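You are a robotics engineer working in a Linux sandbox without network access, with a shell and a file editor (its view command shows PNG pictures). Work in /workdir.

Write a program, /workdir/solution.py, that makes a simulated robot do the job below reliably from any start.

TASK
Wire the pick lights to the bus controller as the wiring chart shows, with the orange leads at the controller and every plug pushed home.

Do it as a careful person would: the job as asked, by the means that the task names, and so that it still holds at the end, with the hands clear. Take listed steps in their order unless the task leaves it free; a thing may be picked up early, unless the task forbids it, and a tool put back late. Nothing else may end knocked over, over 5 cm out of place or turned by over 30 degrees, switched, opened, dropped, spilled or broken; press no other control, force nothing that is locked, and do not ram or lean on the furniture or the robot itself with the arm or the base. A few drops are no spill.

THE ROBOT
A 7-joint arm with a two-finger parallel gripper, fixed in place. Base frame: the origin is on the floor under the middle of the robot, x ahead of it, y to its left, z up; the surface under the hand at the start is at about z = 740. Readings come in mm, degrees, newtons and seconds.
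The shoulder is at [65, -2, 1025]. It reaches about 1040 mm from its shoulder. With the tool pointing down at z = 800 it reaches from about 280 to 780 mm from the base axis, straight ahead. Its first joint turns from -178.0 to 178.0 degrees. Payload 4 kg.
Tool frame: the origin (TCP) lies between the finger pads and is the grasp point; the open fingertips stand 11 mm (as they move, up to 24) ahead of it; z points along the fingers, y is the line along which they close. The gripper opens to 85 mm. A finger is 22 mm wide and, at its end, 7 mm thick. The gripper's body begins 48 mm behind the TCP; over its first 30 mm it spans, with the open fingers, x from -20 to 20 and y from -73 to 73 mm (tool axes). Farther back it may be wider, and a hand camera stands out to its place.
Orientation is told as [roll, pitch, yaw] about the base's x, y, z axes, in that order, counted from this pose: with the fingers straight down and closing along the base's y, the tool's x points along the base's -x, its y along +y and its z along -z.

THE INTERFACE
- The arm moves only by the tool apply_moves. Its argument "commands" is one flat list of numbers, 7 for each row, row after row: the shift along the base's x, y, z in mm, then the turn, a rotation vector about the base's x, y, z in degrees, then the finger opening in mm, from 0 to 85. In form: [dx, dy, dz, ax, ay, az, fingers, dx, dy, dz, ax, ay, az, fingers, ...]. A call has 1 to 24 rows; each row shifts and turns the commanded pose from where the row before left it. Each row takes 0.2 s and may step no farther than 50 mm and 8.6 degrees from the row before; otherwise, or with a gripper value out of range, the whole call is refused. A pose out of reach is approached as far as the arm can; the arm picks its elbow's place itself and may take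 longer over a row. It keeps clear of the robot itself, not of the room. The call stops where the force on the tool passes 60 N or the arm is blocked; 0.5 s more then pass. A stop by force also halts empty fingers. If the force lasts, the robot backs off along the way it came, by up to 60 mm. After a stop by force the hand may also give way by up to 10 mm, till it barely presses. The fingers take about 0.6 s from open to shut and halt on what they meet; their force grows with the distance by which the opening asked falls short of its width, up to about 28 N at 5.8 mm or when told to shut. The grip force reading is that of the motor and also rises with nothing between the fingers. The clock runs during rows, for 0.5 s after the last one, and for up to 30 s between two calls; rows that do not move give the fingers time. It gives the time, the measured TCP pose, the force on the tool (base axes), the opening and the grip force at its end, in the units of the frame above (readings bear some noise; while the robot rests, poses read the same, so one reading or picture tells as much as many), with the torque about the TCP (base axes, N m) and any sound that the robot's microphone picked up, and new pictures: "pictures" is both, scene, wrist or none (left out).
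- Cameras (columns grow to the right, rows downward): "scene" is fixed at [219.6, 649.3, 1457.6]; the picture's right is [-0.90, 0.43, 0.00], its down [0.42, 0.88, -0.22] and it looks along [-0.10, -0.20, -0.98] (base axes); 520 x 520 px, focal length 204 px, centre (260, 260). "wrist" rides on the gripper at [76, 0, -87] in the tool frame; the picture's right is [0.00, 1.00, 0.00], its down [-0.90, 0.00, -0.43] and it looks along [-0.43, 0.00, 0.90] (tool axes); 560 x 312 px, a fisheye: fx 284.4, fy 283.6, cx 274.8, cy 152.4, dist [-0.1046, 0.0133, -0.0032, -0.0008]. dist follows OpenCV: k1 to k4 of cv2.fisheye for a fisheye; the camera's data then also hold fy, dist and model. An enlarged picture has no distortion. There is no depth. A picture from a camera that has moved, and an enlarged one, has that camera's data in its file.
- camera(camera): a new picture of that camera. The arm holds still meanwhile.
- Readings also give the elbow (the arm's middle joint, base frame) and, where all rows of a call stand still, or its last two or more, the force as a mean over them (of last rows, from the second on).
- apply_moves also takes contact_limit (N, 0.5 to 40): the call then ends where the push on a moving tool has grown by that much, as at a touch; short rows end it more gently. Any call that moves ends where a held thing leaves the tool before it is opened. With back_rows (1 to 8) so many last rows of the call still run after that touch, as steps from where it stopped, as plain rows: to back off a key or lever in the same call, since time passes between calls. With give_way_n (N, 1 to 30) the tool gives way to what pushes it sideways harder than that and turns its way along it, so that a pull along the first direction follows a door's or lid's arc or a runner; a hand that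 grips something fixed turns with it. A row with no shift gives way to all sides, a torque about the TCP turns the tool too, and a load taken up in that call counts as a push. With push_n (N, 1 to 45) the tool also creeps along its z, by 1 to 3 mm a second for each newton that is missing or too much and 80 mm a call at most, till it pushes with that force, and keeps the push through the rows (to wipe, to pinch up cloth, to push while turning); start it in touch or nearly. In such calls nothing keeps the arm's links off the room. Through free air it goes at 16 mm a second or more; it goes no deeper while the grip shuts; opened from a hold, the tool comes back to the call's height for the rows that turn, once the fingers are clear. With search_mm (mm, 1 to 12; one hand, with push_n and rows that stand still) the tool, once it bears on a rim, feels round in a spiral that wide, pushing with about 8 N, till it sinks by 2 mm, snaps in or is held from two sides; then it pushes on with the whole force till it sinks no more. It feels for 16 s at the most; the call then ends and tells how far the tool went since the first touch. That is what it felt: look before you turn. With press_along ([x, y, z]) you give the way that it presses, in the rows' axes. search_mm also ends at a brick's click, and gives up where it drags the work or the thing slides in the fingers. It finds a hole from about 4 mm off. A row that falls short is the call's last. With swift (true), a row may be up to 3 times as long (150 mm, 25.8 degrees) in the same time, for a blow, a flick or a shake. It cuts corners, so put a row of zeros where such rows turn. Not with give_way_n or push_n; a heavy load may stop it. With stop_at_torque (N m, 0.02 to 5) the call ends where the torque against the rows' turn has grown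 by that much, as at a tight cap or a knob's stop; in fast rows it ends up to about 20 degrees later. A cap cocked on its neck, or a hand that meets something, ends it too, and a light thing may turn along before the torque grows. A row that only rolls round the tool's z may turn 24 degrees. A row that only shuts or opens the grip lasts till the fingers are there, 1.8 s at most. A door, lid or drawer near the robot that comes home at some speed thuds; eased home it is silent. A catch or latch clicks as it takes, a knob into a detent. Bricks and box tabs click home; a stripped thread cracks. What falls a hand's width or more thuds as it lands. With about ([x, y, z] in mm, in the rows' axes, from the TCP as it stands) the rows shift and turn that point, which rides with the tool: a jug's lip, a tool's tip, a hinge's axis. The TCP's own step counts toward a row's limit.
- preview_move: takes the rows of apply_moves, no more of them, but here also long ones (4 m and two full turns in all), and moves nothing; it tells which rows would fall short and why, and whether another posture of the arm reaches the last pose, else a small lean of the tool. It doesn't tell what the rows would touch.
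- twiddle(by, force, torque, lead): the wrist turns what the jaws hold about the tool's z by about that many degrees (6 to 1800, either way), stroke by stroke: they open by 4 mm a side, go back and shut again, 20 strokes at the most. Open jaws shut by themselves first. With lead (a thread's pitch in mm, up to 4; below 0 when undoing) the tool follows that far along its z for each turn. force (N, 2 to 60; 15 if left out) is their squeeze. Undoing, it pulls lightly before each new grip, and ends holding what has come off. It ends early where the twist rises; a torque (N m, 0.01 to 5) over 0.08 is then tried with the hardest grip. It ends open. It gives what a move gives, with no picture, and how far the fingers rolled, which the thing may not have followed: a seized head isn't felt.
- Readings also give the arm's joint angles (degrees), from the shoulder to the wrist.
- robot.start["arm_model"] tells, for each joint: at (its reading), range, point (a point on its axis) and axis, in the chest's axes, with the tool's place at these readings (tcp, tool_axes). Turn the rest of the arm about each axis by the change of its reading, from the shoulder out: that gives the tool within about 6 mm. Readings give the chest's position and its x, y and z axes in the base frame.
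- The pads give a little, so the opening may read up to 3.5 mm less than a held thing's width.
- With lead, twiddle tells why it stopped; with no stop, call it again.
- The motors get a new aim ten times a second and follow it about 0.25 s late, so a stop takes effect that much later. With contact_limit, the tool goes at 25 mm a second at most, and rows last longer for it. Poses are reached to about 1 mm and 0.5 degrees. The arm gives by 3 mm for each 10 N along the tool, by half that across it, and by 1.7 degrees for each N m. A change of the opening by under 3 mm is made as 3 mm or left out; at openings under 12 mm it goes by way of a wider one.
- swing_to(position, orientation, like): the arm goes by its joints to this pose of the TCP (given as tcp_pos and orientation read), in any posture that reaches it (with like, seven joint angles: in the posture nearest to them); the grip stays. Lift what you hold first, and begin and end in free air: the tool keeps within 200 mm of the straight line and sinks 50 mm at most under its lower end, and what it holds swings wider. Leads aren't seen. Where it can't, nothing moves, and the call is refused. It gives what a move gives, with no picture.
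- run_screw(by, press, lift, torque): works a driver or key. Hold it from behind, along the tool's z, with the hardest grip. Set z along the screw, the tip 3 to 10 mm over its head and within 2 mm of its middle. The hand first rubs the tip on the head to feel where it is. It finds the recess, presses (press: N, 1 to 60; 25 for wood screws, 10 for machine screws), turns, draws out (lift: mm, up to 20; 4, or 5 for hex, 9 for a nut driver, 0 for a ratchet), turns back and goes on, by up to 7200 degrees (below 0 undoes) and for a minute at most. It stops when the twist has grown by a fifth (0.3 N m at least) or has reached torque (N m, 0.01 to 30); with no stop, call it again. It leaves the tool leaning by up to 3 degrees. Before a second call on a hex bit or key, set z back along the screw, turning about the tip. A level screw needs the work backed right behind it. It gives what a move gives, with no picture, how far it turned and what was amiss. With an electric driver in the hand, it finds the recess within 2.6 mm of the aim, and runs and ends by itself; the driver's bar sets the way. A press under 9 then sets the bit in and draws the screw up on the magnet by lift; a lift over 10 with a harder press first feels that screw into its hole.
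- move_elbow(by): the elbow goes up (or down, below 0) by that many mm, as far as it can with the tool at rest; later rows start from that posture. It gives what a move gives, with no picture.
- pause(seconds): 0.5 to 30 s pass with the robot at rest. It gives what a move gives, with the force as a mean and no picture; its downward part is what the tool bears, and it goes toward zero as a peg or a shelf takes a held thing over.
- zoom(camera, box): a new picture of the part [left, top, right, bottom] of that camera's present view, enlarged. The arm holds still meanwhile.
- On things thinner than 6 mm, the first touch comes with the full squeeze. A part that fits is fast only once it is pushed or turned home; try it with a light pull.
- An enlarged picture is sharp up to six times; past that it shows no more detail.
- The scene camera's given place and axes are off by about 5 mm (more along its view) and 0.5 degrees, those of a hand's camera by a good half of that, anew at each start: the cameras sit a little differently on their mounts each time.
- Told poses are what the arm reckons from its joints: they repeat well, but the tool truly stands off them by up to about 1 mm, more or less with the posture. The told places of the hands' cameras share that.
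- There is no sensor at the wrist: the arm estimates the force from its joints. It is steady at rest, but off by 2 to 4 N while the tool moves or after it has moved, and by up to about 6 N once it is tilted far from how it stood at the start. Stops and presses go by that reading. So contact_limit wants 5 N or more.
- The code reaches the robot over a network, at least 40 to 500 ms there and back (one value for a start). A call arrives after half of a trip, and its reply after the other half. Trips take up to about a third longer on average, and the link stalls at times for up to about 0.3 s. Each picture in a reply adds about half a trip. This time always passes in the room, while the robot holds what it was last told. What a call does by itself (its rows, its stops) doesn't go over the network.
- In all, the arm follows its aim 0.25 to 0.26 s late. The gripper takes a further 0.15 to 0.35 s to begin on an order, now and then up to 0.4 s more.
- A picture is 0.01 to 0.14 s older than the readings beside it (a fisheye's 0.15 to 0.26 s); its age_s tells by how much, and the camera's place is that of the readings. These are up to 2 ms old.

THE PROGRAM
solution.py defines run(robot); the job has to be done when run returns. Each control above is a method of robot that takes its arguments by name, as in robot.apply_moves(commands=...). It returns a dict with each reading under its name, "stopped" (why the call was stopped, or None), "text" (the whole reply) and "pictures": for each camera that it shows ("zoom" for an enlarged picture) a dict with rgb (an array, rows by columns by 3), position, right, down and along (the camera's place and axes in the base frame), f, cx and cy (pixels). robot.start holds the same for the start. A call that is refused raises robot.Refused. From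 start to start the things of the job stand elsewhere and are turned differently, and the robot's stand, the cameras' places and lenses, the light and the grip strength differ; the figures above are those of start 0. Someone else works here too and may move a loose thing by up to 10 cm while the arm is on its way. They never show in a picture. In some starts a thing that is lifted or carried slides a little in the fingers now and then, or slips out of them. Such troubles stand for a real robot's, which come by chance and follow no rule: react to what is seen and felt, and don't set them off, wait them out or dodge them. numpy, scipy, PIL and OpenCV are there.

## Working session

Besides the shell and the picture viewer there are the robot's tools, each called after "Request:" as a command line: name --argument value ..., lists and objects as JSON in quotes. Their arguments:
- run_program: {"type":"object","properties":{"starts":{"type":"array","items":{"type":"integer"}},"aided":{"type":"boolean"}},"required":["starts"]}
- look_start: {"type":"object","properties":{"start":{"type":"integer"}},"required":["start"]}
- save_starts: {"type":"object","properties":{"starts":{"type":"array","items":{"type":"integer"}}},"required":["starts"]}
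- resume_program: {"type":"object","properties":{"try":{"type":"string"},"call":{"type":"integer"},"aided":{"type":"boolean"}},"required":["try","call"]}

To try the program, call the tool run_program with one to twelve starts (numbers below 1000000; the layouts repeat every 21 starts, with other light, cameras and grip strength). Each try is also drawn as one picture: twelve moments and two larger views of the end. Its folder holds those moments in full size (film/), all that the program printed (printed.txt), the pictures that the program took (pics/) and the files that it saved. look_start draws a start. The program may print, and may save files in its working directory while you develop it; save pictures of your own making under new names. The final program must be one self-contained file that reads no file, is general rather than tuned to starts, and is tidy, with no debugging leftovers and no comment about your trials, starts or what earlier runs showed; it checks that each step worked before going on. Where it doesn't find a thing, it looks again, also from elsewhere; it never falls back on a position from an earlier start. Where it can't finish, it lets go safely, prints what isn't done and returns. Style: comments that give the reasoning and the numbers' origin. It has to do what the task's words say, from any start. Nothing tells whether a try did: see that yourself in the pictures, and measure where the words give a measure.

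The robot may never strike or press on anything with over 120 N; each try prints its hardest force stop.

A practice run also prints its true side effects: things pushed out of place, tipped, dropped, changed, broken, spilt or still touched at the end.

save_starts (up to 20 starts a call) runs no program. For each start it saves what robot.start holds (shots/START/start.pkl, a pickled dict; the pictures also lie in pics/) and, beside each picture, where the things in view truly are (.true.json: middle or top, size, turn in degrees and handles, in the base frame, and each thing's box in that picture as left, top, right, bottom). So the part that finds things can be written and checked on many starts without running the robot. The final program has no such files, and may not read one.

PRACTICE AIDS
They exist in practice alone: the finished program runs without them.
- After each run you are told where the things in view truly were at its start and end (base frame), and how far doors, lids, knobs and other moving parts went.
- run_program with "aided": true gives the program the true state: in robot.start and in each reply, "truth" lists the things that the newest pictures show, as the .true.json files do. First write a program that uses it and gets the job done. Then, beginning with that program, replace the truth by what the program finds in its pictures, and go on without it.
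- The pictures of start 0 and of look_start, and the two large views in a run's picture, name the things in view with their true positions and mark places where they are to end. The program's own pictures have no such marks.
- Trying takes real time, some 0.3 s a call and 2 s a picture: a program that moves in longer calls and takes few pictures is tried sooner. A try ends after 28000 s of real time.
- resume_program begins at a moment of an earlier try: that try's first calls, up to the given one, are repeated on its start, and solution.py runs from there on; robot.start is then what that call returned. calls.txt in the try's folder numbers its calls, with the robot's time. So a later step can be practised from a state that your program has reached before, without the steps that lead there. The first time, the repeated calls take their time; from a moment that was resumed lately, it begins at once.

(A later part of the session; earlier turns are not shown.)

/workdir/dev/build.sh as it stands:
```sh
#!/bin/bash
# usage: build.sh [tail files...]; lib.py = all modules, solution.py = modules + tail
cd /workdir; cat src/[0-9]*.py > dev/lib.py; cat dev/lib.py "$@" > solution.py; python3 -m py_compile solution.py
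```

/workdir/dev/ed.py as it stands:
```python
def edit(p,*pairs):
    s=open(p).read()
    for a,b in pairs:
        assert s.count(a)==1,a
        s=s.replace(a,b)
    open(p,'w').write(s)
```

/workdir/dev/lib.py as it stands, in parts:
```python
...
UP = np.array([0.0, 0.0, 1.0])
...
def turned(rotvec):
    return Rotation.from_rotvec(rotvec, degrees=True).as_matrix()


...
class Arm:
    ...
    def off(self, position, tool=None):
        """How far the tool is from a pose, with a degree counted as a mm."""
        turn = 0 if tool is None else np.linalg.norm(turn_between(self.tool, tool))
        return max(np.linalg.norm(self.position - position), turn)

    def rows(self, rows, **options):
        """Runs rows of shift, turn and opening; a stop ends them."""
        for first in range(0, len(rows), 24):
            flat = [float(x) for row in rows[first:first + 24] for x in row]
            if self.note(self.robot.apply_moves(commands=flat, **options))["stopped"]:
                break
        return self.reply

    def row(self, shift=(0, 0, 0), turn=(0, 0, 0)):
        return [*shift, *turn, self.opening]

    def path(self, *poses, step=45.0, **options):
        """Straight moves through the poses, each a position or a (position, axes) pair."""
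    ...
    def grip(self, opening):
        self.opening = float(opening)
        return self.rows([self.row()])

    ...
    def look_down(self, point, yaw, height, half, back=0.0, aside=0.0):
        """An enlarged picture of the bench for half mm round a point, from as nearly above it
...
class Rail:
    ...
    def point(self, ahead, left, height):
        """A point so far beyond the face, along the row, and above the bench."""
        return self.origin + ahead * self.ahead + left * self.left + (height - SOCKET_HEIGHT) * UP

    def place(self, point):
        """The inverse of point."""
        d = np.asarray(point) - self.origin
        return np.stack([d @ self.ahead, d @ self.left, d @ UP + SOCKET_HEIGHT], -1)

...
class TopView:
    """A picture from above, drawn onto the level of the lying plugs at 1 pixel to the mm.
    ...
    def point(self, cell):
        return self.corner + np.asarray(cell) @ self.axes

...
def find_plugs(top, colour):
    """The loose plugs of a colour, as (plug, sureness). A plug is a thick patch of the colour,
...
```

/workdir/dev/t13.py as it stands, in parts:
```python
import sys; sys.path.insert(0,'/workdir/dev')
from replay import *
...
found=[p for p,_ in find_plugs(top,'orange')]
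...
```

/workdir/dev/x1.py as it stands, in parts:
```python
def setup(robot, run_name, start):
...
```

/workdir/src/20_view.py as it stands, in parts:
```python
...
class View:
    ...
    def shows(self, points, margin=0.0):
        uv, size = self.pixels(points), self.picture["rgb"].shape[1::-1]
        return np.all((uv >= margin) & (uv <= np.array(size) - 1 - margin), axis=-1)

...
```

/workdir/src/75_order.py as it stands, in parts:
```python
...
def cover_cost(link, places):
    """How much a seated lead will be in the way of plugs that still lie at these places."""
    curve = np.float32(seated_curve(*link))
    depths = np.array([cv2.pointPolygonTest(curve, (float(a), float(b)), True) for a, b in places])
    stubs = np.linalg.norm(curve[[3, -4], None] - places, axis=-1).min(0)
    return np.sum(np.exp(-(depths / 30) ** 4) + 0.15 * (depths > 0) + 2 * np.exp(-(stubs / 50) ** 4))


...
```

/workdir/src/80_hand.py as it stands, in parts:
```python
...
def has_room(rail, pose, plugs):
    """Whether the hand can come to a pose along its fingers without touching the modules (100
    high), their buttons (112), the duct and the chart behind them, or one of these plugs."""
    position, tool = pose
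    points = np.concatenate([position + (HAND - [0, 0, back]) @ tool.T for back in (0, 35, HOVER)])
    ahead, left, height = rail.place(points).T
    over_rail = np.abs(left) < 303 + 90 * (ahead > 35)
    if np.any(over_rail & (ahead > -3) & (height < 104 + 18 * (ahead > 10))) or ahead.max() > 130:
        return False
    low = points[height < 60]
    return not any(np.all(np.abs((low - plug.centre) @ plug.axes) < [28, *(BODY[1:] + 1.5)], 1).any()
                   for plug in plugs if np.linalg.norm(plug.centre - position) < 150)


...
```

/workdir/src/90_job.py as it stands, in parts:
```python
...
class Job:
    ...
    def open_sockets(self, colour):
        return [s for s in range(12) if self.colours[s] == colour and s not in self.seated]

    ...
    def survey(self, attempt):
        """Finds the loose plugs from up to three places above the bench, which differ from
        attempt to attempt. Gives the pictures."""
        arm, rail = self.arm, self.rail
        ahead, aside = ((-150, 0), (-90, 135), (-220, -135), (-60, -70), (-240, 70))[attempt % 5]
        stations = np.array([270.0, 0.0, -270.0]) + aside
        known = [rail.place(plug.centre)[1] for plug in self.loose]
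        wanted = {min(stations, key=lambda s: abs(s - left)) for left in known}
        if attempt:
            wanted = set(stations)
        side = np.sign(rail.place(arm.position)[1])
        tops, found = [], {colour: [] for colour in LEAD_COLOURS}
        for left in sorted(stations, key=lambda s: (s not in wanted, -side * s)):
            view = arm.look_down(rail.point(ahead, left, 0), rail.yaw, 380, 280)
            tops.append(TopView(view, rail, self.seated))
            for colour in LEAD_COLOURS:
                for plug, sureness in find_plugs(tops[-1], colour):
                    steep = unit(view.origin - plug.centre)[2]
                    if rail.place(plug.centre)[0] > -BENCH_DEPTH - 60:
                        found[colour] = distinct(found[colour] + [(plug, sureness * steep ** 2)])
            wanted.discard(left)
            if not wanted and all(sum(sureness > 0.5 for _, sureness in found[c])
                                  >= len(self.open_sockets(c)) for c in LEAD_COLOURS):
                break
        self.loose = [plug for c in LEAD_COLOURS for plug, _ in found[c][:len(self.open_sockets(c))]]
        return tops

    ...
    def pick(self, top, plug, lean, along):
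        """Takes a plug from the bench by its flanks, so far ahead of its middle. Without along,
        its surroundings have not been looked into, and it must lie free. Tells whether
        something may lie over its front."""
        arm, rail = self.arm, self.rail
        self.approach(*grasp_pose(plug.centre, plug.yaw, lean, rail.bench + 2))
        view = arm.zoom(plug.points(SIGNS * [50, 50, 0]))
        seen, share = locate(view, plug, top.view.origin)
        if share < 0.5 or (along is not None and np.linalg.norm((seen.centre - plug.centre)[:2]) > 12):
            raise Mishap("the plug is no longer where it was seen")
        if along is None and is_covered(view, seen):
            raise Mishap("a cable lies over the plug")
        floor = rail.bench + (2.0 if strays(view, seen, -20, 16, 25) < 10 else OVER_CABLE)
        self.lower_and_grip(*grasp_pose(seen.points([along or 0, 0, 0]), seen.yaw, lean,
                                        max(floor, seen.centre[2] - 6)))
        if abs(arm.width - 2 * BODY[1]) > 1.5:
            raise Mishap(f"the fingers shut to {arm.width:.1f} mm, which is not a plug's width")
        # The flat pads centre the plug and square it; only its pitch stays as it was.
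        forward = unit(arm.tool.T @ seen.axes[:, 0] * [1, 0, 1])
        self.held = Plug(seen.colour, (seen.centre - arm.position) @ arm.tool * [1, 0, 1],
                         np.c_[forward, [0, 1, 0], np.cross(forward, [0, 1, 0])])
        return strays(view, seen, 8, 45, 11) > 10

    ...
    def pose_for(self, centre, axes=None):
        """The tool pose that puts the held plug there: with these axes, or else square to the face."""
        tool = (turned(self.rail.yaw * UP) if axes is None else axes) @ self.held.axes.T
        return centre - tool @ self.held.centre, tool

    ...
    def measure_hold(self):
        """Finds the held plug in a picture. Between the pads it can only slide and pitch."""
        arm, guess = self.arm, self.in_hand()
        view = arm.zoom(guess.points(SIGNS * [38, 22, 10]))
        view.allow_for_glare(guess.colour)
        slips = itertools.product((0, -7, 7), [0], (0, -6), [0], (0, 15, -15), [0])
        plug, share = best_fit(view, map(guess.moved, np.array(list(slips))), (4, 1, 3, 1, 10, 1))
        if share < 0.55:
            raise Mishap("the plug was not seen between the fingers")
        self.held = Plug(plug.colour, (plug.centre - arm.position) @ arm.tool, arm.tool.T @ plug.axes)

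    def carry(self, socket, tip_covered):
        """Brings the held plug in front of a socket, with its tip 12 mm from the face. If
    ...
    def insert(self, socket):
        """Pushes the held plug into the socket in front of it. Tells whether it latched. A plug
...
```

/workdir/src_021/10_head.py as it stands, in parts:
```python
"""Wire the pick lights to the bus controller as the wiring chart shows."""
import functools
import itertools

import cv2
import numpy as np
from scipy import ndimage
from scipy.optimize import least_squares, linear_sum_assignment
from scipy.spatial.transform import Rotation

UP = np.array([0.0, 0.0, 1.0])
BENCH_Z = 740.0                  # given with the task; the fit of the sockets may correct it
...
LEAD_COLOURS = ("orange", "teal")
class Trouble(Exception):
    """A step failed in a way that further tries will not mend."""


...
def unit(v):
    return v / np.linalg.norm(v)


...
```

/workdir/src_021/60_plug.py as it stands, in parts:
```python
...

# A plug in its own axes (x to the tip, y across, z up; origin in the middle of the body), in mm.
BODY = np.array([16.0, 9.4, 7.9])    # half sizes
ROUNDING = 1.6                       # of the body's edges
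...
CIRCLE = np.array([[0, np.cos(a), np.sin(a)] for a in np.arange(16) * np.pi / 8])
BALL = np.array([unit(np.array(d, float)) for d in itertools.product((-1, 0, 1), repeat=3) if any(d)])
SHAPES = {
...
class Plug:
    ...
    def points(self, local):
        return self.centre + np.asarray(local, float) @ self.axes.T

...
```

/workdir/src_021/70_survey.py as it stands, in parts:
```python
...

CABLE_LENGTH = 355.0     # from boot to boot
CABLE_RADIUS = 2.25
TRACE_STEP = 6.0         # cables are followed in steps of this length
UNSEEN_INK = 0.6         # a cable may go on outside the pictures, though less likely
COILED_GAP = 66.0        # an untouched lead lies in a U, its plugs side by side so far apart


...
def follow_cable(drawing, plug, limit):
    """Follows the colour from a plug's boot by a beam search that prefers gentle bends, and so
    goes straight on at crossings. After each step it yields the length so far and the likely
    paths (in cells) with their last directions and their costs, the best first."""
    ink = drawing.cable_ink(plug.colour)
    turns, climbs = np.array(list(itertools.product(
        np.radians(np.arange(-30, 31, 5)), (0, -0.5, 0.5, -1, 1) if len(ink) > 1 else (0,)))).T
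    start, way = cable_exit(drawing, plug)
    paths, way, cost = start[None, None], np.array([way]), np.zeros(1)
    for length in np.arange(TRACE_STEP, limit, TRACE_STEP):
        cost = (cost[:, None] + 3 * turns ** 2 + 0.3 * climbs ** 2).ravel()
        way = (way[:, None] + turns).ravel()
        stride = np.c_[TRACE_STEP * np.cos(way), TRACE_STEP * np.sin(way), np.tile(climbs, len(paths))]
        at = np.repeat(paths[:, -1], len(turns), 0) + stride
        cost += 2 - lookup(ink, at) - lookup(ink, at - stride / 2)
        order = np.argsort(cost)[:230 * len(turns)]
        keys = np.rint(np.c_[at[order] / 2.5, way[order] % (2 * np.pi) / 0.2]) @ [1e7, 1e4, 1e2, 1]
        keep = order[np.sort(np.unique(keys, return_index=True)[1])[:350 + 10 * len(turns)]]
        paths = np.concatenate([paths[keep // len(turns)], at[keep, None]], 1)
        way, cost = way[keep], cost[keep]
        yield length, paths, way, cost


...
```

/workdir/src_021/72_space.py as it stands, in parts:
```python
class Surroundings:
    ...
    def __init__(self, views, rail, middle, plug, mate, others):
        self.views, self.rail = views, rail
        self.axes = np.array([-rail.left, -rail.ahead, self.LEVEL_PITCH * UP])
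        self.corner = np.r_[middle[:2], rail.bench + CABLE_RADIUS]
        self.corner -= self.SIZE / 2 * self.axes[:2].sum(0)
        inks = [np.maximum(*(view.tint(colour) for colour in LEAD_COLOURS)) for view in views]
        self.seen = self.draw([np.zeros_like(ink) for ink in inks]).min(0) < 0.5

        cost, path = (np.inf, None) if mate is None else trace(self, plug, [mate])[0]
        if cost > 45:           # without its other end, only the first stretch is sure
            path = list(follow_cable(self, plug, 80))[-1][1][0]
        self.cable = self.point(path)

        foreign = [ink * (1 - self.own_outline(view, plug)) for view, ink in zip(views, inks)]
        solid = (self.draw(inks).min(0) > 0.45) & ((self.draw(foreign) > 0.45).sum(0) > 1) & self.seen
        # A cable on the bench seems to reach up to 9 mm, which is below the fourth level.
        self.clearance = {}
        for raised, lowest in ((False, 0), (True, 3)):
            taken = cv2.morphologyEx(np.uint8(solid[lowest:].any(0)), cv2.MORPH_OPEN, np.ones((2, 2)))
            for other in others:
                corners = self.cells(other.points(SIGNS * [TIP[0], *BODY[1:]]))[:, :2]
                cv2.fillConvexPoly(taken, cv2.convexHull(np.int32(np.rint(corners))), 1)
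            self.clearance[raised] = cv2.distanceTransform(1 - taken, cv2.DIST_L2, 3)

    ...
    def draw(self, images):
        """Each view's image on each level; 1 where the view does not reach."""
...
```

```bash
cd /workdir && cat > dev/x5.py <<'EOF'


def run(robot):
    arm, rail, job = setup(robot, '026_start50', 50)
    arm.opening = 0.0
    job.seated = {}
    p = rail.point(-110, 93, 85)
    arm.path((p, arm.tool), step=20)
    t0 = arm.tool
    arm.path((p, turned(-80 * rail.ahead) @ t0), step=20)
    print(arm.off(p, turned(-80 * rail.ahead) @ t0), arm.joints.round(), arm.reply['stopped'])
    arm.grip(40)
    arm.rows([arm.row()] * 5)
    arm.path(arm.position + 60 * UP - 40 * arm.tool[:, 2])
    v = arm.look_down(rail.point(-100, 80, 8), rail.yaw, 250, 120)
    print([(rail.place(q.centre).round(), round(s, 2)) for q, s in find_plugs(TopView(v, rail, {}), 'teal')])
    print([(rail.place(t['centre']).round(), t['size'], t['tilt'], t['foot_top_z']) for t in robot.camera(camera='wrist')['truth'] if 'teal plug' in t['name']])
EOF
dev/build.sh dev/x1.py dev/x5.py
```

```text
(no output)
```

Request:
save_starts --starts '[50]'

```text
shots/50: start.pkl, pics/000_scene.true.json, pics/000_wrist.true.json
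```

Request:
resume_program --try "026_start50" --call 38 --aided true

```text
start 50: the program ran to its end; ended at 85 s after 9 calls; force stops 0; side effects: none; picture: runs/030_start50/film.png
truly, at the start (base frame, mm): orange lead middle [97.0, 758.0, 744.0]; orange plug middle [182.0, 838.0, 748.0], turned -63.0 degrees; orange plug middle [212.0, 779.0, 748.0], turned -63.0 degrees; teal lead middle [315.0, 430.0, 744.0]; teal plug middle [371.0, 532.0, 748.0], turned -46.0 degrees; teal plug middle [418.0, 485.0, 748.0], turned -46.0 degrees; teal lead middle [556.0, 78.0, 744.0]; teal plug middle [563.0, 194.0, 748.0], turned -20.0 degrees; teal plug middle [625.0, 172.0, 748.0], turned -20.0 degrees; teal lead middle [523.0, 206.0, 744.0]; teal plug middle [544.0, 316.0, 748.0], turned -21.0 degrees; teal plug middle [606.0, 292.0, 748.0], turned -21.0 degrees; teal lead middle [417.0, 297.0, 744.0]; teal plug middle [463.0, 404.0, 748.0], turned -40.0 degrees; teal plug middle [514.0, 362.0, 748.0], turned -40.0 degrees; orange lead middle [229.0, 502.0, 744.0]
truly, at the end (base frame, mm): orange lead middle [97.0, 758.0, 744.0]; orange plug middle [182.0, 838.0, 748.0], turned -63.0 degrees; orange plug middle [212.0, 779.0, 748.0], turned -63.0 degrees; teal lead middle [327.0, 402.0, 744.0]; teal plug middle [370.0, 505.0, 748.0], turned -39.0 degrees; teal plug middle [415.0, 480.0, 748.0], turned -36.0 degrees; teal lead middle [556.0, 78.0, 744.0]; teal plug middle [563.0, 194.0, 748.0], turned -20.0 degrees; teal plug middle [625.0, 172.0, 748.0], turned -20.0 degrees; teal lead middle [523.0, 206.0, 744.0]; teal plug middle [544.0, 316.0, 748.0], turned -21.0 degrees; teal plug middle [606.0, 292.0, 748.0], turned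 -21.0 degrees; teal lead middle [417.0, 297.0, 744.0]; teal plug middle [463.0, 404.0, 748.0], turned -40.0 degrees; teal plug middle [514.0, 362.0, 748.0], turned -40.0 degrees; orange lead middle [229.0, 502.0, 744.0]
0.7033944450897047 [  84.   85.  -14.   43. -106. -113.  -50.] None
  t76 [-110.3   93.5   85.2] F [-3.  0.  1.] w 40.0 None ['heard: thud']
[(array([-87.,  75.,   8.]), np.float64(1.0)), (array([-72.,  26.,   8.]), np.float64(0.99))]
[(array([-86.,  75.,   8.]), [19.0, 16.0, 57.0], 90, [740.0, 756.0]), (array([-72.,  25.,   8.]), [19.0, 16.0, 57.0], 90, [740.0, 756.0]), (array([-170., -281.,    8.]), [19.0, 16.0, 57.0], 90, [740.0, 756.0]), (array([-141., -341.,    8.]), [19.0, 16.0, 57.0], 90, [740.0, 756.0]), (array([ -97., -182.,    8.]), [19.0, 16.0, 57.0], 90, [740.0, 756.0]), (array([ -70., -243.,    8.]), [19.0, 16.0, 57.0], 90, [740.0, 756.0]), (array([-92., -62.,   8.]), [19.0, 16.0, 57.0], 90, [740.0, 756.0]), (array([ -86., -128.,    8.]), [19.0, 16.0, 57.0], 90, [740.0, 756.0])]
```

```bash
cd /workdir && dev/build.sh && awk 'length>100{print FILENAME": "FNR": "length}' src/*.py; python3 -m pyflakes solution.py 2>&1 | head; python3 -m pycodestyle --max-line-length=104 solution.py 2>&1 | head; python3 - <<'EOF'
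import ast,re
s=open('/workdir/solution.py').read(); t=ast.parse(s)
names=set()
for n in ast.walk(t):
    if isinstance(n,(ast.FunctionDef,ast.ClassDef)): names.add(n.name)
    if isinstance(n,ast.Name) and isinstance(n.ctx,ast.Store): names.add(n.id)
    if isinstance(n,ast.Attribute) and isinstance(n.ctx,ast.Store): names.add(n.attr)
    if isinstance(n,ast.arg): names.add(n.arg)
print([n for n in names if len(re.findall(r'\b%s\b'%n,s))<2])
for m in re.finditer(r'\n(\n*)# -{20,} (.*)\n(\n*)',s): print(len(m[1]),m[2],len(m[3]))
print([s[:m.start()].count('\n') for m in re.finditer(r'\n{4,}',s)])
EOF
```

```text
src/60_plug.py: 11: 102
src/70_survey.py: 142: 103
src/72_space.py: 24: 102
src/72_space.py: 28: 102
src/75_order.py: 23: 101
src/80_hand.py: 50: 101
src/90_job.py: 58: 101
src/90_job.py: 204: 103
src/90_job.py: 224: 103
src/90_job.py: 242: 102
python3.13: No module named pyflakes
python3.13: No module named pycodestyle
[]
2 pictures 1
2 the arm 1
1 the row of modules 1
1 the chart 1
2 a plug and its pose 1
2 the leads on the bench 1
2 the order of work 1
2 room for the hand 1
2 the job 1
[]
```

```bash
cd /workdir && cat > /tmp/e4.py <<'EOF'
import sys; sys.path.insert(0,'/workdir/dev')
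from ed import edit
edit('/workdir/src/10_head.py',
('''"""Wire the pick lights to the bus controller as the wiring chart shows."""
''','''"""Wire the pick lights to the bus controller as the wiring chart shows.

All seeing is done with the hand's camera. The sockets are located first, which also calibrates
that camera, and the chart is read. Then, plug by plug: the bench is surveyed, the cables are
traced to tell which plugs belong together, and a plug is taken, measured in the hand and pushed
in till its latch snaps. A plug that lies under a cable or too near the modules is first dragged
into the open. At the end all sockets are looked at, and a plug that stands out is pushed home.

Lengths are in mm, angles in degrees, forces in newtons.
"""
'''),
('''    """A step failed in a way that further tries will not mend."""''','''    """A step failed in a way that trying again will not mend."""'''))
edit('/workdir/src/60_plug.py',
('''BALL = np.array([unit(np.array(d, float)) for d in itertools.product((-1, 0, 1), repeat=3) if any(d)])''',
'''BALL = np.array([unit(np.array(d)) for d in itertools.product((-1, 0, 1), repeat=3) if any(d)])'''),
('''# A plug in its own axes (x to the tip, y across, z up; origin in the middle of the body), in mm.''',
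'''# A plug in its own axes (x to the tip, y across, z up; origin in the middle of the body),
# measured in close-up pictures.'''))
edit('/workdir/src/70_survey.py',
('''        stride = np.c_[TRACE_STEP * np.cos(way), TRACE_STEP * np.sin(way), np.tile(climbs, len(paths))]''',
'''        stride = np.c_[TRACE_STEP * np.c_[np.cos(way), np.sin(way)], np.tile(climbs, len(paths))]'''),
('''CABLE_LENGTH = 355.0     # from boot to boot
CABLE_RADIUS = 2.25
TRACE_STEP = 6.0         # cables are followed in steps of this length
UNSEEN_INK = 0.6         # a cable may go on outside the pictures, though less likely
COILED_GAP = 66.0        # an untouched lead lies in a U, its plugs side by side so far apart
''','''# The leads, measured in pictures.
CABLE_LENGTH = 355.0     # from boot to boot
CABLE_RADIUS = 2.25
COILED_GAP = 66.0        # an untouched lead lies in a U, its plugs side by side so far apart

TRACE_STEP = 6.0         # cables are followed in steps of this length
UNSEEN_INK = 0.6         # a cable may go on outside the pictures, though less likely
'''))
edit('/workdir/src/72_space.py',
('''        solid = (self.draw(inks).min(0) > 0.45) & ((self.draw(foreign) > 0.45).sum(0) > 1) & self.seen
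''','''        solid = (self.draw(inks).min(0) > 0.45) & ((self.draw(foreign) > 0.45).sum(0) > 1)
        solid &= self.seen
'''),
('''            taken = cv2.morphologyEx(np.uint8(solid[lowest:].any(0)), cv2.MORPH_OPEN, np.ones((2, 2)))
''','''            taken = np.uint8(solid[lowest:].any(0))
            taken = cv2.morphologyEx(taken, cv2.MORPH_OPEN, np.ones((2, 2)))
'''))
edit('/workdir/src/75_order.py',
('''    return np.sum(np.exp(-(depths / 30) ** 4) + 0.15 * (depths > 0) + 2 * np.exp(-(stubs / 50) ** 4))''',
'''    under_cable, under_plug = np.exp(-(depths / 30) ** 4), np.exp(-(stubs / 50) ** 4)
    return np.sum(under_cable + 2 * under_plug + 0.15 * (depths > 0))'''))
edit('/workdir/src/80_hand.py',
('''    low = points[height < 60]
    return not any(np.all(np.abs((low - plug.centre) @ plug.axes) < [28, *(BODY[1:] + 1.5)], 1).any()
''','''    low, half = points[height < 60], [28, *(BODY[1:] + 1.5)]
    return not any(np.all(np.abs((low - plug.centre) @ plug.axes) < half, 1).any()
'''))
edit('/workdir/src/90_job.py',
('''        self.loose = [plug for c in LEAD_COLOURS for plug, _ in found[c][:len(self.open_sockets(c))]]
''','''        self.loose = [plug for colour in LEAD_COLOURS
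                      for plug, _ in found[colour][:len(self.open_sockets(colour))]]
'''),
('''        if share < 0.5 or (along is not None and np.linalg.norm((seen.centre - plug.centre)[:2]) > 12):
''','''        moved = np.linalg.norm((seen.centre - plug.centre)[:2])
        if share < 0.5 or (along is not None and moved > 12):
'''),
('''        """The tool pose that puts the held plug there: with these axes, or else square to the face."""''',
'''        """The tool pose that puts the held plug there, with these axes or square to the face."""'''),
('''        self.held = Plug(plug.colour, (plug.centre - arm.position) @ arm.tool, arm.tool.T @ plug.axes)
''','''        self.held = Plug(plug.colour, (plug.centre - arm.position) @ arm.tool,
                         arm.tool.T @ plug.axes)
'''))
import glob
for p in sorted(glob.glob('/workdir/src/*.py')):
    s=open(p).read().strip('\n')+'\n'
    open(p,'w').write(s if '10_head' in p else '\n\n'+s)
EOF
python3 /tmp/e4.py; dev/build.sh;  awk 'length>100{print FILENAME": "FNR": "length}' src/*.py; python3 dev/t13.py | tail -1; dev/build.sh dev/spy.py
```

```text
[array([-170.,  224.,    0.]), array([-201.,  208.,    4.])] 0.1245417594909668
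```

Request:
run_program --starts '[51,52,53,54,55,56,57,58,59,60,61,63]'

```text
start 51: the program ran to its end; ended at 491 s after 342 calls; force stops 0; side effects: none; picture: runs/031_start51/film.png
truly, at the start (base frame, mm): orange lead middle [-9.0, 674.0, 744.0]; orange plug middle [93.0, 731.0, 748.0], turned -77.0 degrees; orange plug middle [108.0, 666.0, 748.0], turned -77.0 degrees; teal lead middle [222.0, 404.0, 744.0]; teal plug middle [272.0, 510.0, 748.0], turned -42.0 degrees; teal plug middle [321.0, 466.0, 748.0], turned -41.0 degrees; teal lead middle [513.0, 159.0, 744.0]; teal plug middle [572.0, 260.0, 748.0], turned -46.0 degrees; teal plug middle [617.0, 213.0, 748.0], turned -46.0 degrees; teal lead middle [350.0, 155.0, 744.0]; teal plug middle [378.0, 269.0, 748.0], turned -31.0 degrees; teal plug middle [435.0, 235.0, 748.0], turned -31.0 degrees; teal lead middle [336.0, 285.0, 744.0]; teal plug middle [382.0, 390.0, 748.0], turned -36.0 degrees; teal plug middle [435.0, 351.0, 748.0], turned -36.0 degrees; orange lead middle [99.0, 501.0, 744.0]
truly, at the end (base frame, mm): orange lead middle [217.0, 537.0, 760.0]; orange plug middle [242.0, 662.0, 776.0], turned -45.0 degrees; orange plug middle [351.0, 554.0, 776.0], turned -45.0 degrees; teal lead middle [302.0, 473.0, 761.0]; teal plug middle [280.0, 624.0, 776.0], turned -44.0 degrees; teal plug middle [454.0, 450.0, 776.0], turned -46.0 degrees; teal lead middle [466.0, 283.0, 760.0]; teal plug middle [525.0, 379.0, 776.0], turned -45.0 degrees; teal plug middle [563.0, 341.0, 776.0], turned -45.0 degrees; teal lead middle [364.0, 391.0, 760.0]; teal plug middle [383.0, 521.0, 776.0], turned -45.0 degrees; teal plug middle [492.0, 412.0, 776.0],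 turned -45.0 degrees; teal lead middle [440.0, 336.0, 757.0]; teal plug middle [422.0, 483.0, 776.0], turned -44.0 degrees; teal plug middle [594.0, 309.0, 775.0], turned -48.0 degrees; orange lead middle [201.0, 559.0, 759.0]
All six leads are in as the chart shows, and every plug is home.
{'round': 1, 'shift': 1}

start 52: the program ran to its end; ended at 496 s after 314 calls; force stops 0; side effects: none; picture: runs/031_start52/film.png
truly, at the start (base frame, mm): orange lead middle [188.0, 467.0, 744.0]; orange plug middle [199.0, 583.0, 748.0], turned -22.0 degrees; orange plug middle [260.0, 558.0, 748.0], turned -22.0 degrees; teal lead middle [305.0, 237.0, 744.0]; teal plug middle [310.0, 354.0, 748.0], turned -19.0 degrees; teal plug middle [372.0, 332.0, 748.0], turned -19.0 degrees; teal lead middle [589.0, 32.0, 744.0]; teal plug middle [630.0, 141.0, 748.0], turned -37.0 degrees; teal plug middle [683.0, 102.0, 748.0], turned -37.0 degrees; teal lead middle [521.0, 190.0, 744.0]; teal plug middle [591.0, 283.0, 748.0], turned -54.0 degrees; teal plug middle [630.0, 230.0, 748.0], turned -54.0 degrees; teal lead middle [417.0, 281.0, 744.0]; teal plug middle [433.0, 397.0, 748.0], turned -24.0 degrees; teal plug middle [493.0, 370.0, 748.0], turned -24.0 degrees; orange lead middle [278.0, 378.0, 744.0]
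truly, at the end (base frame, mm): orange lead middle [292.0, 460.0, 761.0]; orange plug middle [315.0, 589.0, 776.0], turned -45.0 degrees; orange plug middle [419.0, 486.0, 776.0], turned -45.0 degrees; teal lead middle [407.0, 367.0, 765.0]; teal plug middle [386.0, 518.0, 776.0], turned -45.0 degrees; teal plug middle [560.0, 344.0, 776.0], turned -45.0 degrees; teal lead middle [550.0, 226.0, 762.0]; teal plug middle [528.0, 377.0, 776.0], turned -45.0 degrees; teal plug middle [702.0, 203.0, 776.0], turned -45.0 degrees; teal lead middle [572.0, 176.0, 760.0]; teal plug middle [631.0, 273.0, 776.0], turned -45.0 degrees; teal plug middle [669.0, 235.0, 776.0], turned -45.0 degrees; teal lead middle [469.0, 286.0, 758.0]; teal plug middle [489.0, 415.0, 776.0], turned -45.0 degrees; teal plug middle [598.0, 306.0, 776.0], turned -45.0 degrees; orange lead middle [322.0, 434.0, 758.0]
All six leads are in as the chart shows, and every plug is home.
{}

start 53: the program ran to its end; ended at 524 s after 343 calls; force stops 0; side effects: none; picture: runs/031_start53/film.png
truly, at the start (base frame, mm): orange lead middle [571.0, 288.0, 744.0]; orange plug middle [640.0, 383.0, 748.0], turned -53.0 degrees; orange plug middle [680.0, 330.0, 748.0], turned -53.0 degrees; teal lead middle [554.0, 59.0, 744.0]; teal plug middle [668.0, 83.0, 748.0], turned -95.0 degrees; teal plug middle [663.0, 18.0, 748.0], turned -95.0 degrees; teal lead middle [400.0, -317.0, 743.0]; teal plug middle [514.0, -292.0, 748.0], turned -94.0 degrees; teal plug middle [509.0, -358.0, 748.0], turned -94.0 degrees; teal lead middle [406.0, -142.0, 744.0]; teal plug middle [521.0, -166.0, 748.0], turned -118.0 degrees; teal plug middle [490.0, -224.0, 748.0], turned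 -118.0 degrees; teal lead middle [535.0, -77.0, 744.0]; teal plug middle [650.0, -96.0, 748.0], turned -116.0 degrees; teal plug middle [621.0, -155.0, 748.0], turned -116.0 degrees; orange lead middle [495.0, 139.0, 744.0]
truly, at the end (base frame, mm): orange lead middle [582.0, 170.0, 760.0]; orange plug middle [689.0, 243.0, 776.0], turned -90.0 degrees; orange plug middle [689.0, 97.0, 776.0], turned -90.0 degrees; teal lead middle [598.0, 21.0, 760.0]; teal plug middle [689.0, 143.0, 776.0], turned -90.0 degrees; teal plug middle [689.0, -103.0, 776.0], turned -90.0 degrees; teal lead middle [579.0, -230.0, 760.0]; teal plug middle [689.0, -203.0, 776.0], turned -90.0 degrees; teal plug middle [689.0, -257.0, 776.0], turned -90.0 degrees; teal lead middle [583.0, -79.0, 759.0]; teal plug middle [689.0, -3.0, 776.0], turned -90.0 degrees; teal plug middle [689.0, -157.0, 776.0], turned -90.0 degrees; teal lead middle [599.0, -180.0, 758.0]; teal plug middle [689.0, -57.0, 776.0], turned -89.0 degrees; teal plug middle [689.0, -303.0, 776.0], turned -90.0 degrees; orange lead middle [583.0, 120.0, 759.0]
All six leads are in as the chart shows, and every plug is home.
{'round': 2, 'shift': 2}

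start 54: the program ran to its end; ended at 535 s after 366 calls; force stops 0; side effects: none; picture: runs/031_start54/film.png
truly, at the start (base frame, mm): orange lead middle [98.0, 657.0, 744.0]; orange plug middle [195.0, 723.0, 748.0], turned -72.0 degrees; orange plug middle [215.0, 661.0, 748.0], turned -72.0 degrees; teal lead middle [277.0, 386.0, 744.0]; teal plug middle [345.0, 481.0, 748.0], turned -52.0 degrees; teal plug middle [386.0, 428.0, 748.0], turned -52.0 degrees; teal lead middle [524.0, 23.0, 743.0]; teal plug middle [534.0, 140.0, 748.0], turned -22.0 degrees; teal plug middle [596.0, 116.0, 748.0], turned -22.0 degrees; teal lead middle [313.0, 211.0, 742.0]; teal plug middle [383.0, 305.0, 748.0], turned -53.0 degrees; teal plug middle [422.0, 252.0, 748.0], turned -53.0 degrees; teal lead middle [439.0, 267.0, 744.0]; teal plug middle [455.0, 383.0, 748.0], turned -24.0 degrees; teal plug middle [515.0, 356.0, 748.0], turned -24.0 degrees; orange lead middle [221.0, 502.0, 744.0]
truly, at the end (base frame, mm): orange lead middle [256.0, 568.0, 760.0]; orange plug middle [280.0, 695.0, 776.0], turned -45.0 degrees; orange plug middle [383.0, 592.0, 776.0], turned -45.0 degrees; teal lead middle [372.0, 473.0, 765.0]; teal plug middle [351.0, 624.0, 776.0], turned -45.0 degrees; teal plug middle [524.0, 450.0, 776.0], turned -46.0 degrees; teal lead middle [537.0, 282.0, 760.0]; teal plug middle [595.0, 380.0, 776.0], turned -45.0 degrees; teal plug middle [634.0, 341.0, 776.0], turned -45.0 degrees; teal lead middle [433.0, 392.0, 761.0]; teal plug middle [454.0, 521.0, 776.0], turned -45.0 degrees; teal plug middle [563.0, 412.0, 776.0], turned -45.0 degrees; teal lead middle [515.0, 332.0, 759.0]; teal plug middle [492.0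, 483.0, 776.0], turned -44.0 degrees; teal plug middle [666.0, 309.0, 776.0], turned -45.0 degrees; orange lead middle [292.0, 533.0, 759.0]
All six leads are in as the chart shows, and every plug is home.
{'round': 3, 'shift': 2}

start 55: the program ran to its end; ended at 535 s after 340 calls; force stops 0; side effects: none; picture: runs/031_start55/film.png
truly, at the start (base frame, mm): orange lead middle [447.0, 411.0, 746.0]; orange plug middle [530.0, 492.0, 748.0], turned -62.0 degrees; orange plug middle [563.0, 436.0, 748.0], turned -62.0 degrees; teal lead middle [515.0, 254.0, 744.0]; teal plug middle [628.0, 226.0, 748.0], turned -121.0 degrees; teal plug middle [594.0, 169.0, 748.0], turned -121.0 degrees; teal lead middle [436.0, -193.0, 744.0]; teal plug middle [552.0, -183.0, 748.0], turned -102.0 degrees; teal plug middle [539.0, -247.0, 748.0], turned -102.0 degrees; teal lead middle [359.0, -56.0, 744.0]; teal plug middle [465.0, -8.0, 748.0], turned -82.0 degrees; teal plug middle [474.0, -73.0, 748.0], turned -82.0 degrees; teal lead middle [360.0, 168.0, 744.0]; teal plug middle [474.0, 193.0, 748.0], turned -94.0 degrees; teal plug middle [469.0, 127.0, 748.0], turned -94.0 degrees; orange lead middle [429.0, 346.0, 744.0]
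truly, at the end (base frame, mm): orange lead middle [532.0, 320.0, 761.0]; orange plug middle [639.0, 393.0, 776.0], turned -90.0 degrees; orange plug middle [639.0, 247.0, 776.0], turned -90.0 degrees; teal lead middle [549.0, 170.0, 758.0]; teal plug middle [639.0, 293.0, 775.0], turned -89.0 degrees; teal plug middle [639.0, 47.0, 776.0], turned -91.0 degrees; teal lead middle [529.0, -80.0, 760.0]; teal plug middle [639.0, -53.0, 776.0], turned -90.0 degrees; teal plug middle [639.0, -107.0, 776.0], turned -90.0 degrees; teal lead middle [549.0, -29.0, 761.0]; teal plug middle [639.0, 93.0, 776.0], turned -90.0 degrees; teal plug middle [639.0, -153.0, 776.0], turned -91.0 degrees; teal lead middle [534.0, 70.0, 759.0]; teal plug middle [639.0, 147.0, 776.0], turned -90.0 degrees; teal plug middle [639.0, -7.0, 776.0], turned -90.0 degrees; orange lead middle [533.0, 270.0, 759.0]
All six leads are in as the chart shows, and every plug is home.
{'round': 1, 'shift': 1}

start 56: the program ran to its end; ended at 478 s after 320 calls; force stops 0; side effects: none; picture: runs/031_start56/film.png
truly, at the start (base frame, mm): orange lead middle [158.0, 728.0, 744.0]; orange plug middle [260.0, 785.0, 748.0], turned -77.0 degrees; orange plug middle [274.0, 720.0, 748.0], turned -77.0 degrees; teal lead middle [360.0, 334.0, 744.0]; teal plug middle [351.0, 450.0, 748.0], turned -12.0 degrees; teal plug middle [416.0, 437.0, 748.0], turned -12.0 degrees; teal lead middle [500.0, 48.0, 743.0]; teal plug middle [592.0, 119.0, 748.0], turned -69.0 degrees; teal plug middle [616.0, 57.0, 748.0], turned -69.0 degrees; teal lead middle [453.0, 217.0, 745.0]; teal plug middle [552.0, 281.0, 748.0], turned -74.0 degrees; teal plug middle [570.0, 214.0, 748.0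], turned -75.0 degrees; teal lead middle [479.0, 308.0, 744.0]; teal plug middle [504.0, 423.0, 748.0], turned -29.0 degrees; teal plug middle [561.0, 390.0, 748.0], turned -28.0 degrees; orange lead middle [161.0, 566.0, 744.0]
truly, at the end (base frame, mm): orange lead middle [292.0, 532.0, 761.0]; orange plug middle [315.0, 660.0, 776.0], turned -45.0 degrees; orange plug middle [419.0, 556.0, 776.0], turned -45.0 degrees; teal lead middle [408.0, 438.0, 762.0]; teal plug middle [386.0, 589.0, 776.0], turned -44.0 degrees; teal plug middle [560.0, 415.0, 776.0], turned -45.0 degrees; teal lead middle [572.0, 247.0, 760.0]; teal plug middle [631.0, 344.0, 776.0], turned -45.0 degrees; teal plug middle [669.0, 306.0, 776.0], turned -45.0 degrees; teal lead middle [549.0, 296.0, 763.0]; teal plug middle [528.0, 447.0, 776.0], turned -45.0 degrees; teal plug middle [702.0, 273.0, 776.0], turned -45.0 degrees; teal lead middle [468.0, 357.0, 758.0]; teal plug middle [489.0, 486.0, 776.0], turned -45.0 degrees; teal plug middle [598.0, 377.0, 776.0], turned -45.0 degrees; orange lead middle [327.0, 498.0, 759.0]
All six leads are in as the chart shows, and every plug is home.
{}

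start 57: the program ran to its end; ended at 515 s after 341 calls; force stops 0; side effects: none; picture: runs/031_start57/film.png
truly, at the start (base frame, mm): orange lead middle [92.0, 677.0, 744.0]; orange plug middle [190.0, 741.0, 748.0], turned -73.0 degrees; orange plug middle [209.0, 678.0, 748.0], turned -73.0 degrees; teal lead middle [233.0, 324.0, 744.0]; teal plug middle [240.0, 440.0, 748.0], turned -21.0 degrees; teal plug middle [301.0, 419.0, 748.0], turned -20.0 degrees; teal lead middle [499.0, 71.0, 744.0]; teal plug middle [555.0, 173.0, 748.0], turned -45.0 degrees; teal plug middle [601.0, 126.0, 748.0], turned -45.0 degrees; teal lead middle [352.0, 184.0, 744.0]; teal plug middle [447.0, 253.0, 748.0], turned -71.0 degrees; teal plug middle [469.0, 190.0, 748.0], turned -71.0 degrees; teal lead middle [377.0, 339.0, 744.0]; teal plug middle [452.0, 429.0, 748.0], turned -56.0 degrees; teal plug middle [489.0, 374.0, 748.0], turned -56.0 degrees; orange lead middle [212.0, 483.0, 744.0]
truly, at the end (base frame, mm): orange lead middle [221.0, 532.0, 760.0]; orange plug middle [245.0, 660.0, 776.0], turned -45.0 degrees; orange plug middle [348.0, 556.0, 776.0], turned -45.0 degrees; teal lead middle [336.0, 437.0, 767.0]; teal plug middle [315.0, 589.0, 776.0], turned -45.0 degrees; teal plug middle [489.0, 415.0, 776.0], turned -45.0 degrees; teal lead middle [501.0, 248.0, 760.0]; teal plug middle [560.0, 344.0, 776.0], turned -45.0 degrees; teal plug middle [598.0, 306.0, 776.0], turned -45.0 degrees; teal lead middle [479.0, 296.0, 763.0]; teal plug middle [457.0, 447.0, 776.0], turned -45.0 degrees; teal plug middle [631.0, 274.0, 776.0], turned -46.0 degrees; teal lead middle [398.0, 357.0, 759.0]; teal plug middle [419.0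, 486.0, 776.0], turned -45.0 degrees; teal plug middle [528.0, 377.0, 776.0], turned -45.0 degrees; orange lead middle [256.0, 498.0, 759.0]
All six leads are in as the chart shows, and every plug is home.
{'round': 1, 'shift': 1}

start 58: the program ran to its end; ended at 492 s after 325 calls; force stops 0; side effects: none; picture: runs/031_start58/film.png
truly, at the start (base frame, mm): orange lead middle [108.0, 663.0, 744.0]; orange plug middle [191.0, 746.0, 748.0], turned -61.0 degrees; orange plug middle [223.0, 688.0, 748.0], turned -61.0 degrees; teal lead middle [345.0, 349.0, 744.0]; teal plug middle [380.0, 461.0, 748.0], turned -34.0 degrees; teal plug middle [435.0, 424.0, 748.0], turned -34.0 degrees; teal lead middle [580.0, 42.0, 744.0]; teal plug middle [635.0, 145.0, 748.0], turned -45.0 degrees; teal plug middle [682.0, 99.0, 748.0], turned -45.0 degrees; teal lead middle [524.0, 150.0, 744.0]; teal plug middle [549.0, 264.0, 748.0], turned -29.0 degrees; teal plug middle [607.0, 232.0, 748.0], turned -29.0 degrees; teal lead middle [370.0, 250.0, 744.0]; teal plug middle [431.0, 350.0, 748.0], turned -48.0 degrees; teal plug middle [475.0, 300.0, 748.0], turned -48.0 degrees; orange lead middle [246.0, 515.0, 744.0]
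truly, at the end (base frame, mm): orange lead middle [324.0, 501.0, 760.0]; orange plug middle [348.0, 627.0, 776.0], turned -45.0 degrees; orange plug middle [457.0, 518.0, 776.0], turned -45.0 degrees; teal lead middle [408.0, 438.0, 761.0]; teal plug middle [386.0, 589.0, 776.0], turned -44.0 degrees; teal plug middle [560.0, 415.0, 776.0], turned -46.0 degrees; teal lead middle [572.0, 247.0, 760.0]; teal plug middle [631.0, 344.0, 776.0], turned -45.0 degrees; teal plug middle [669.0, 306.0, 776.0], turned -45.0 degrees; teal lead middle [549.0, 296.0, 764.0]; teal plug middle [528.0, 447.0, 776.0], turned -44.0 degrees; teal plug middle [702.0, 274.0, 776.0], turned -46.0 degrees; teal lead middle [469.0, 357.0, 759.0]; teal plug middle [489.0, 486.0, 776.0], turned -45.0 degrees; teal plug middle [598.0, 377.0, 776.0], turned -45.0 degrees; orange lead middle [307.0, 524.0, 759.0]
All six leads are in as the chart shows, and every plug is home.
{'round': 1}

start 59: the program ran to its end; ended at 553 s after 359 calls; force stops 0; side effects: none; picture: runs/031_start59/film.png
truly, at the start (base frame, mm): orange lead middle [251.0, 406.0, 745.0]; orange plug middle [310.0, 513.0, 748.0], turned -43.0 degrees; orange plug middle [341.0, 467.0, 749.0], turned -35.0 degrees; teal lead middle [314.0, 158.0, 743.0]; teal plug middle [377.0, 256.0, 748.0], turned -49.0 degrees; teal plug middle [420.0, 206.0, 748.0], turned -49.0 degrees; teal lead middle [616.0, -94.0, 744.0]; teal plug middle [678.0, 5.0, 748.0], turned -48.0 degrees; teal plug middle [722.0, -44.0, 748.0], turned -48.0 degrees; teal lead middle [708.0, 3.0, 746.0]; teal plug middle [775.0, 97.0, 748.0], turned -50.0 degrees; teal plug middle [817.0, 46.0, 748.0], turned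 -50.0 degrees; teal lead middle [456.0, 81.0, 744.0]; teal plug middle [554.0, 145.0, 748.0], turned -73.0 degrees; teal plug middle [573.0, 82.0, 748.0], turned -73.0 degrees; orange lead middle [325.0, 359.0, 746.0]
truly, at the end (base frame, mm): orange lead middle [435.0, 319.0, 759.0]; orange plug middle [457.0, 447.0, 776.0], turned -45.0 degrees; orange plug middle [560.0, 344.0, 776.0], turned -45.0 degrees; teal lead middle [549.0, 225.0, 763.0]; teal plug middle [528.0, 376.0, 776.0], turned -44.0 degrees; teal plug middle [702.0, 203.0, 776.0], turned -45.0 degrees; teal lead middle [718.0, 32.0, 760.0]; teal plug middle [773.0, 132.0, 776.0], turned -45.0 degrees; teal plug middle [811.0, 94.0, 776.0], turned -45.0 degrees; teal lead middle [691.0, 85.0, 759.0]; teal plug middle [669.0, 235.0, 776.0], turned -44.0 degrees; teal plug middle [843.0, 62.0, 776.0], turned -46.0 degrees; teal lead middle [611.0, 144.0, 759.0]; teal plug middle [631.0, 273.0, 776.0], turned -45.0 degrees; teal plug middle [740.0, 165.0, 776.0], turned -45.0 degrees; orange lead middle [468.0, 285.0, 761.0]
All six leads are in as the chart shows, and every plug is home.
{'round': 2, 'shift': 2}

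start 60: the program ran to its end; ended at 1043 s after 607 calls; force stops 0; side effects: none; picture: runs/031_start60/film.png
truly, at the start (base frame, mm): orange lead middle [127.0, 673.0, 744.0]; orange plug middle [200.0, 764.0, 748.0], turned -55.0 degrees; orange plug middle [238.0, 710.0, 748.0], turned -55.0 degrees; teal lead middle [286.0, 379.0, 744.0]; teal plug middle [319.0, 491.0, 748.0], turned -33.0 degrees; teal plug middle [374.0, 455.0, 748.0], turned -33.0 degrees; teal lead middle [538.0, 187.0, 744.0]; teal plug middle [620.0, 270.0, 748.0], turned -61.0 degrees; teal plug middle [652.0, 212.0, 748.0], turned -61.0 degrees; teal lead middle [445.0, 295.0, 745.0]; teal plug middle [546.0, 347.0, 748.0], turned -80.0 degrees; teal plug middle [563.0, 292.0, 748.0], turned -77.0 degrees; teal lead middle [406.0, 346.0, 745.0]; teal plug middle [446.0, 455.0, 748.0], turned -39.0 degrees; teal plug middle [503.0, 416.0, 748.0], turned -38.0 degrees; orange lead middle [238.0, 535.0, 744.0]
truly, at the end (base frame, mm): orange lead middle [256.0, 567.0, 760.0]; orange plug middle [280.0, 695.0, 776.0], turned -45.0 degrees; orange plug middle [383.0, 592.0, 776.0], turned -45.0 degrees; teal lead middle [433.0, 392.0, 759.0]; teal plug middle [454.0, 520.0, 776.0], turned -44.0 degrees; teal plug middle [563.0, 412.0, 776.0], turned -46.0 degrees; teal lead middle [390.0, 494.0, 769.0]; teal plug middle [351.0, 624.0, 776.0], turned 135.0 degrees; teal plug middle [525.0, 450.0, 776.0], turned -46.0 degrees; teal lead middle [535.0, 285.0, 759.0]; teal plug middle [596.0, 379.0, 776.0], turned -46.0 degrees; teal plug middle [634.0, 340.0, 776.0], turned -42.0 degrees; teal lead middle [515.0, 330.0, 770.0]; teal plug middle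 [492.0, 483.0, 776.0], turned -45.0 degrees; teal plug middle [666.0, 308.0, 776.0], turned -45.0 degrees; orange lead middle [292.0, 533.0, 759.0]
All six leads are in as the chart shows, and every plug is home.
{'round': 12, 'shift': 11, 'a cable lies over the plug': 1, 'push6': 1, 'pop': 1}

start 61: the program ran to its end; ended at 529 s after 386 calls; force stops 0; side effects: none; picture: runs/031_start61/film.png
truly, at the start (base frame, mm): orange lead middle [29.0, 740.0, 744.0]; orange plug middle [110.0, 824.0, 748.0], turned -60.0 degrees; orange plug middle [143.0, 767.0, 748.0], turned -60.0 degrees; teal lead middle [208.0, 393.0, 744.0]; teal plug middle [280.0, 482.0, 748.0], turned -55.0 degrees; teal plug middle [317.0, 435.0, 748.0], turned -52.0 degrees; teal lead middle [445.0, 42.0, 743.0]; teal plug middle [458.0, 158.0, 748.0], turned -23.0 degrees; teal plug middle [519.0, 132.0, 748.0], turned -23.0 degrees; teal lead middle [470.0, 229.0, 744.0]; teal plug middle [532.0, 322.0, 748.0], turned -43.0 degrees; teal plug middle [580.0, 277.0, 748.0], turned -43.0 degrees; teal lead middle [333.0, 386.0, 744.0]; teal plug middle [422.0, 462.0, 748.0], turned -67.0 degrees; teal plug middle [448.0, 401.0, 748.0], turned -67.0 degrees; orange lead middle [251.0, 446.0, 747.0]
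truly, at the end (base frame, mm): orange lead middle [221.0, 533.0, 760.0]; orange plug middle [242.0, 662.0, 776.0], turned -45.0 degrees; orange plug middle [351.0, 554.0, 776.0], turned -45.0 degrees; teal lead middle [300.0, 474.0, 766.0]; teal plug middle [280.0, 624.0, 776.0], turned -45.0 degrees; teal plug middle [454.0, 450.0, 776.0], turned -45.0 degrees; teal lead middle [466.0, 283.0, 759.0]; teal plug middle [525.0, 380.0, 776.0], turned -45.0 degrees; teal plug middle [563.0, 341.0, 776.0], turned -45.0 degrees; teal lead middle [442.0, 334.0, 762.0]; teal plug middle [422.0, 483.0, 776.0], turned -45.0 degrees; teal plug middle [596.0, 309.0, 776.0], turned -45.0 degrees; teal lead middle [364.0, 391.0, 758.0]; teal plug middle [383.0, 521.0, 776.0], turned -45.0 degrees; teal plug middle [492.0, 412.0, 776.0], turned -45.0 degrees; orange lead middle [185.0, 568.0, 758.0]
All six leads are in as the chart shows, and every plug is home.
{'the plug slipped out of the ': 1, 'round': 2, 'shift': 2}

start 63: the program ran to its end; ended at 592 s after 372 calls; force stops 0; side effects: none; picture: runs/031_start63/film.png
truly, at the start (base frame, mm): orange lead middle [22.0, 713.0, 744.0]; orange plug middle [128.0, 762.0, 748.0], turned -82.0 degrees; orange plug middle [138.0, 697.0, 748.0], turned -82.0 degrees; teal lead middle [198.0, 507.0, 744.0]; teal plug middle [281.0, 592.0, 748.0], turned -63.0 degrees; teal plug middle [311.0, 533.0, 748.0], turned -63.0 degrees; teal lead middle [425.0, 142.0, 744.0]; teal plug middle [488.0, 241.0, 748.0], turned -49.0 degrees; teal plug middle [531.0, 191.0, 748.0], turned -49.0 degrees; teal lead middle [354.0, 234.0, 744.0]; teal plug middle [414.0, 334.0, 748.0], turned -47.0 degrees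; teal plug middle [459.0, 286.0, 748.0], turned -47.0 degrees; teal lead middle [213.0, 328.0, 744.0]; teal plug middle [298.0, 408.0, 748.0], turned -63.0 degrees; teal plug middle [328.0, 349.0, 748.0], turned -63.0 degrees; orange lead middle [79.0, 513.0, 744.0]
truly, at the end (base frame, mm): orange lead middle [150.0, 603.0, 761.0]; orange plug middle [174.0, 730.0, 776.0], turned -45.0 degrees; orange plug middle [277.0, 627.0, 776.0], turned -45.0 degrees; teal lead middle [268.0, 508.0, 759.0]; teal plug middle [245.0, 659.0, 776.0], turned -44.0 degrees; teal plug middle [418.0, 486.0, 776.0], turned -45.0 degrees; teal lead middle [430.0, 318.0, 761.0]; teal plug middle [489.0, 415.0, 776.0], turned -45.0 degrees; teal plug middle [527.0, 377.0, 777.0], turned -45.0 degrees; teal lead middle [408.0, 367.0, 764.0]; teal plug middle [386.0, 518.0, 776.0], turned -45.0 degrees; teal plug middle [560.0, 344.0, 776.0], turned -46.0 degrees; teal lead middle [327.0, 427.0, 759.0]; teal plug middle [348.0, 556.0, 776.0], turned -45.0 degrees; teal plug middle [457.0, 447.0, 776.0], turned -45.0 degrees; orange lead middle [186.0, 568.0, 759.0]
All six leads are in as the chart shows, and every plug is home.
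{'round': 2, 'shift': 2}
```

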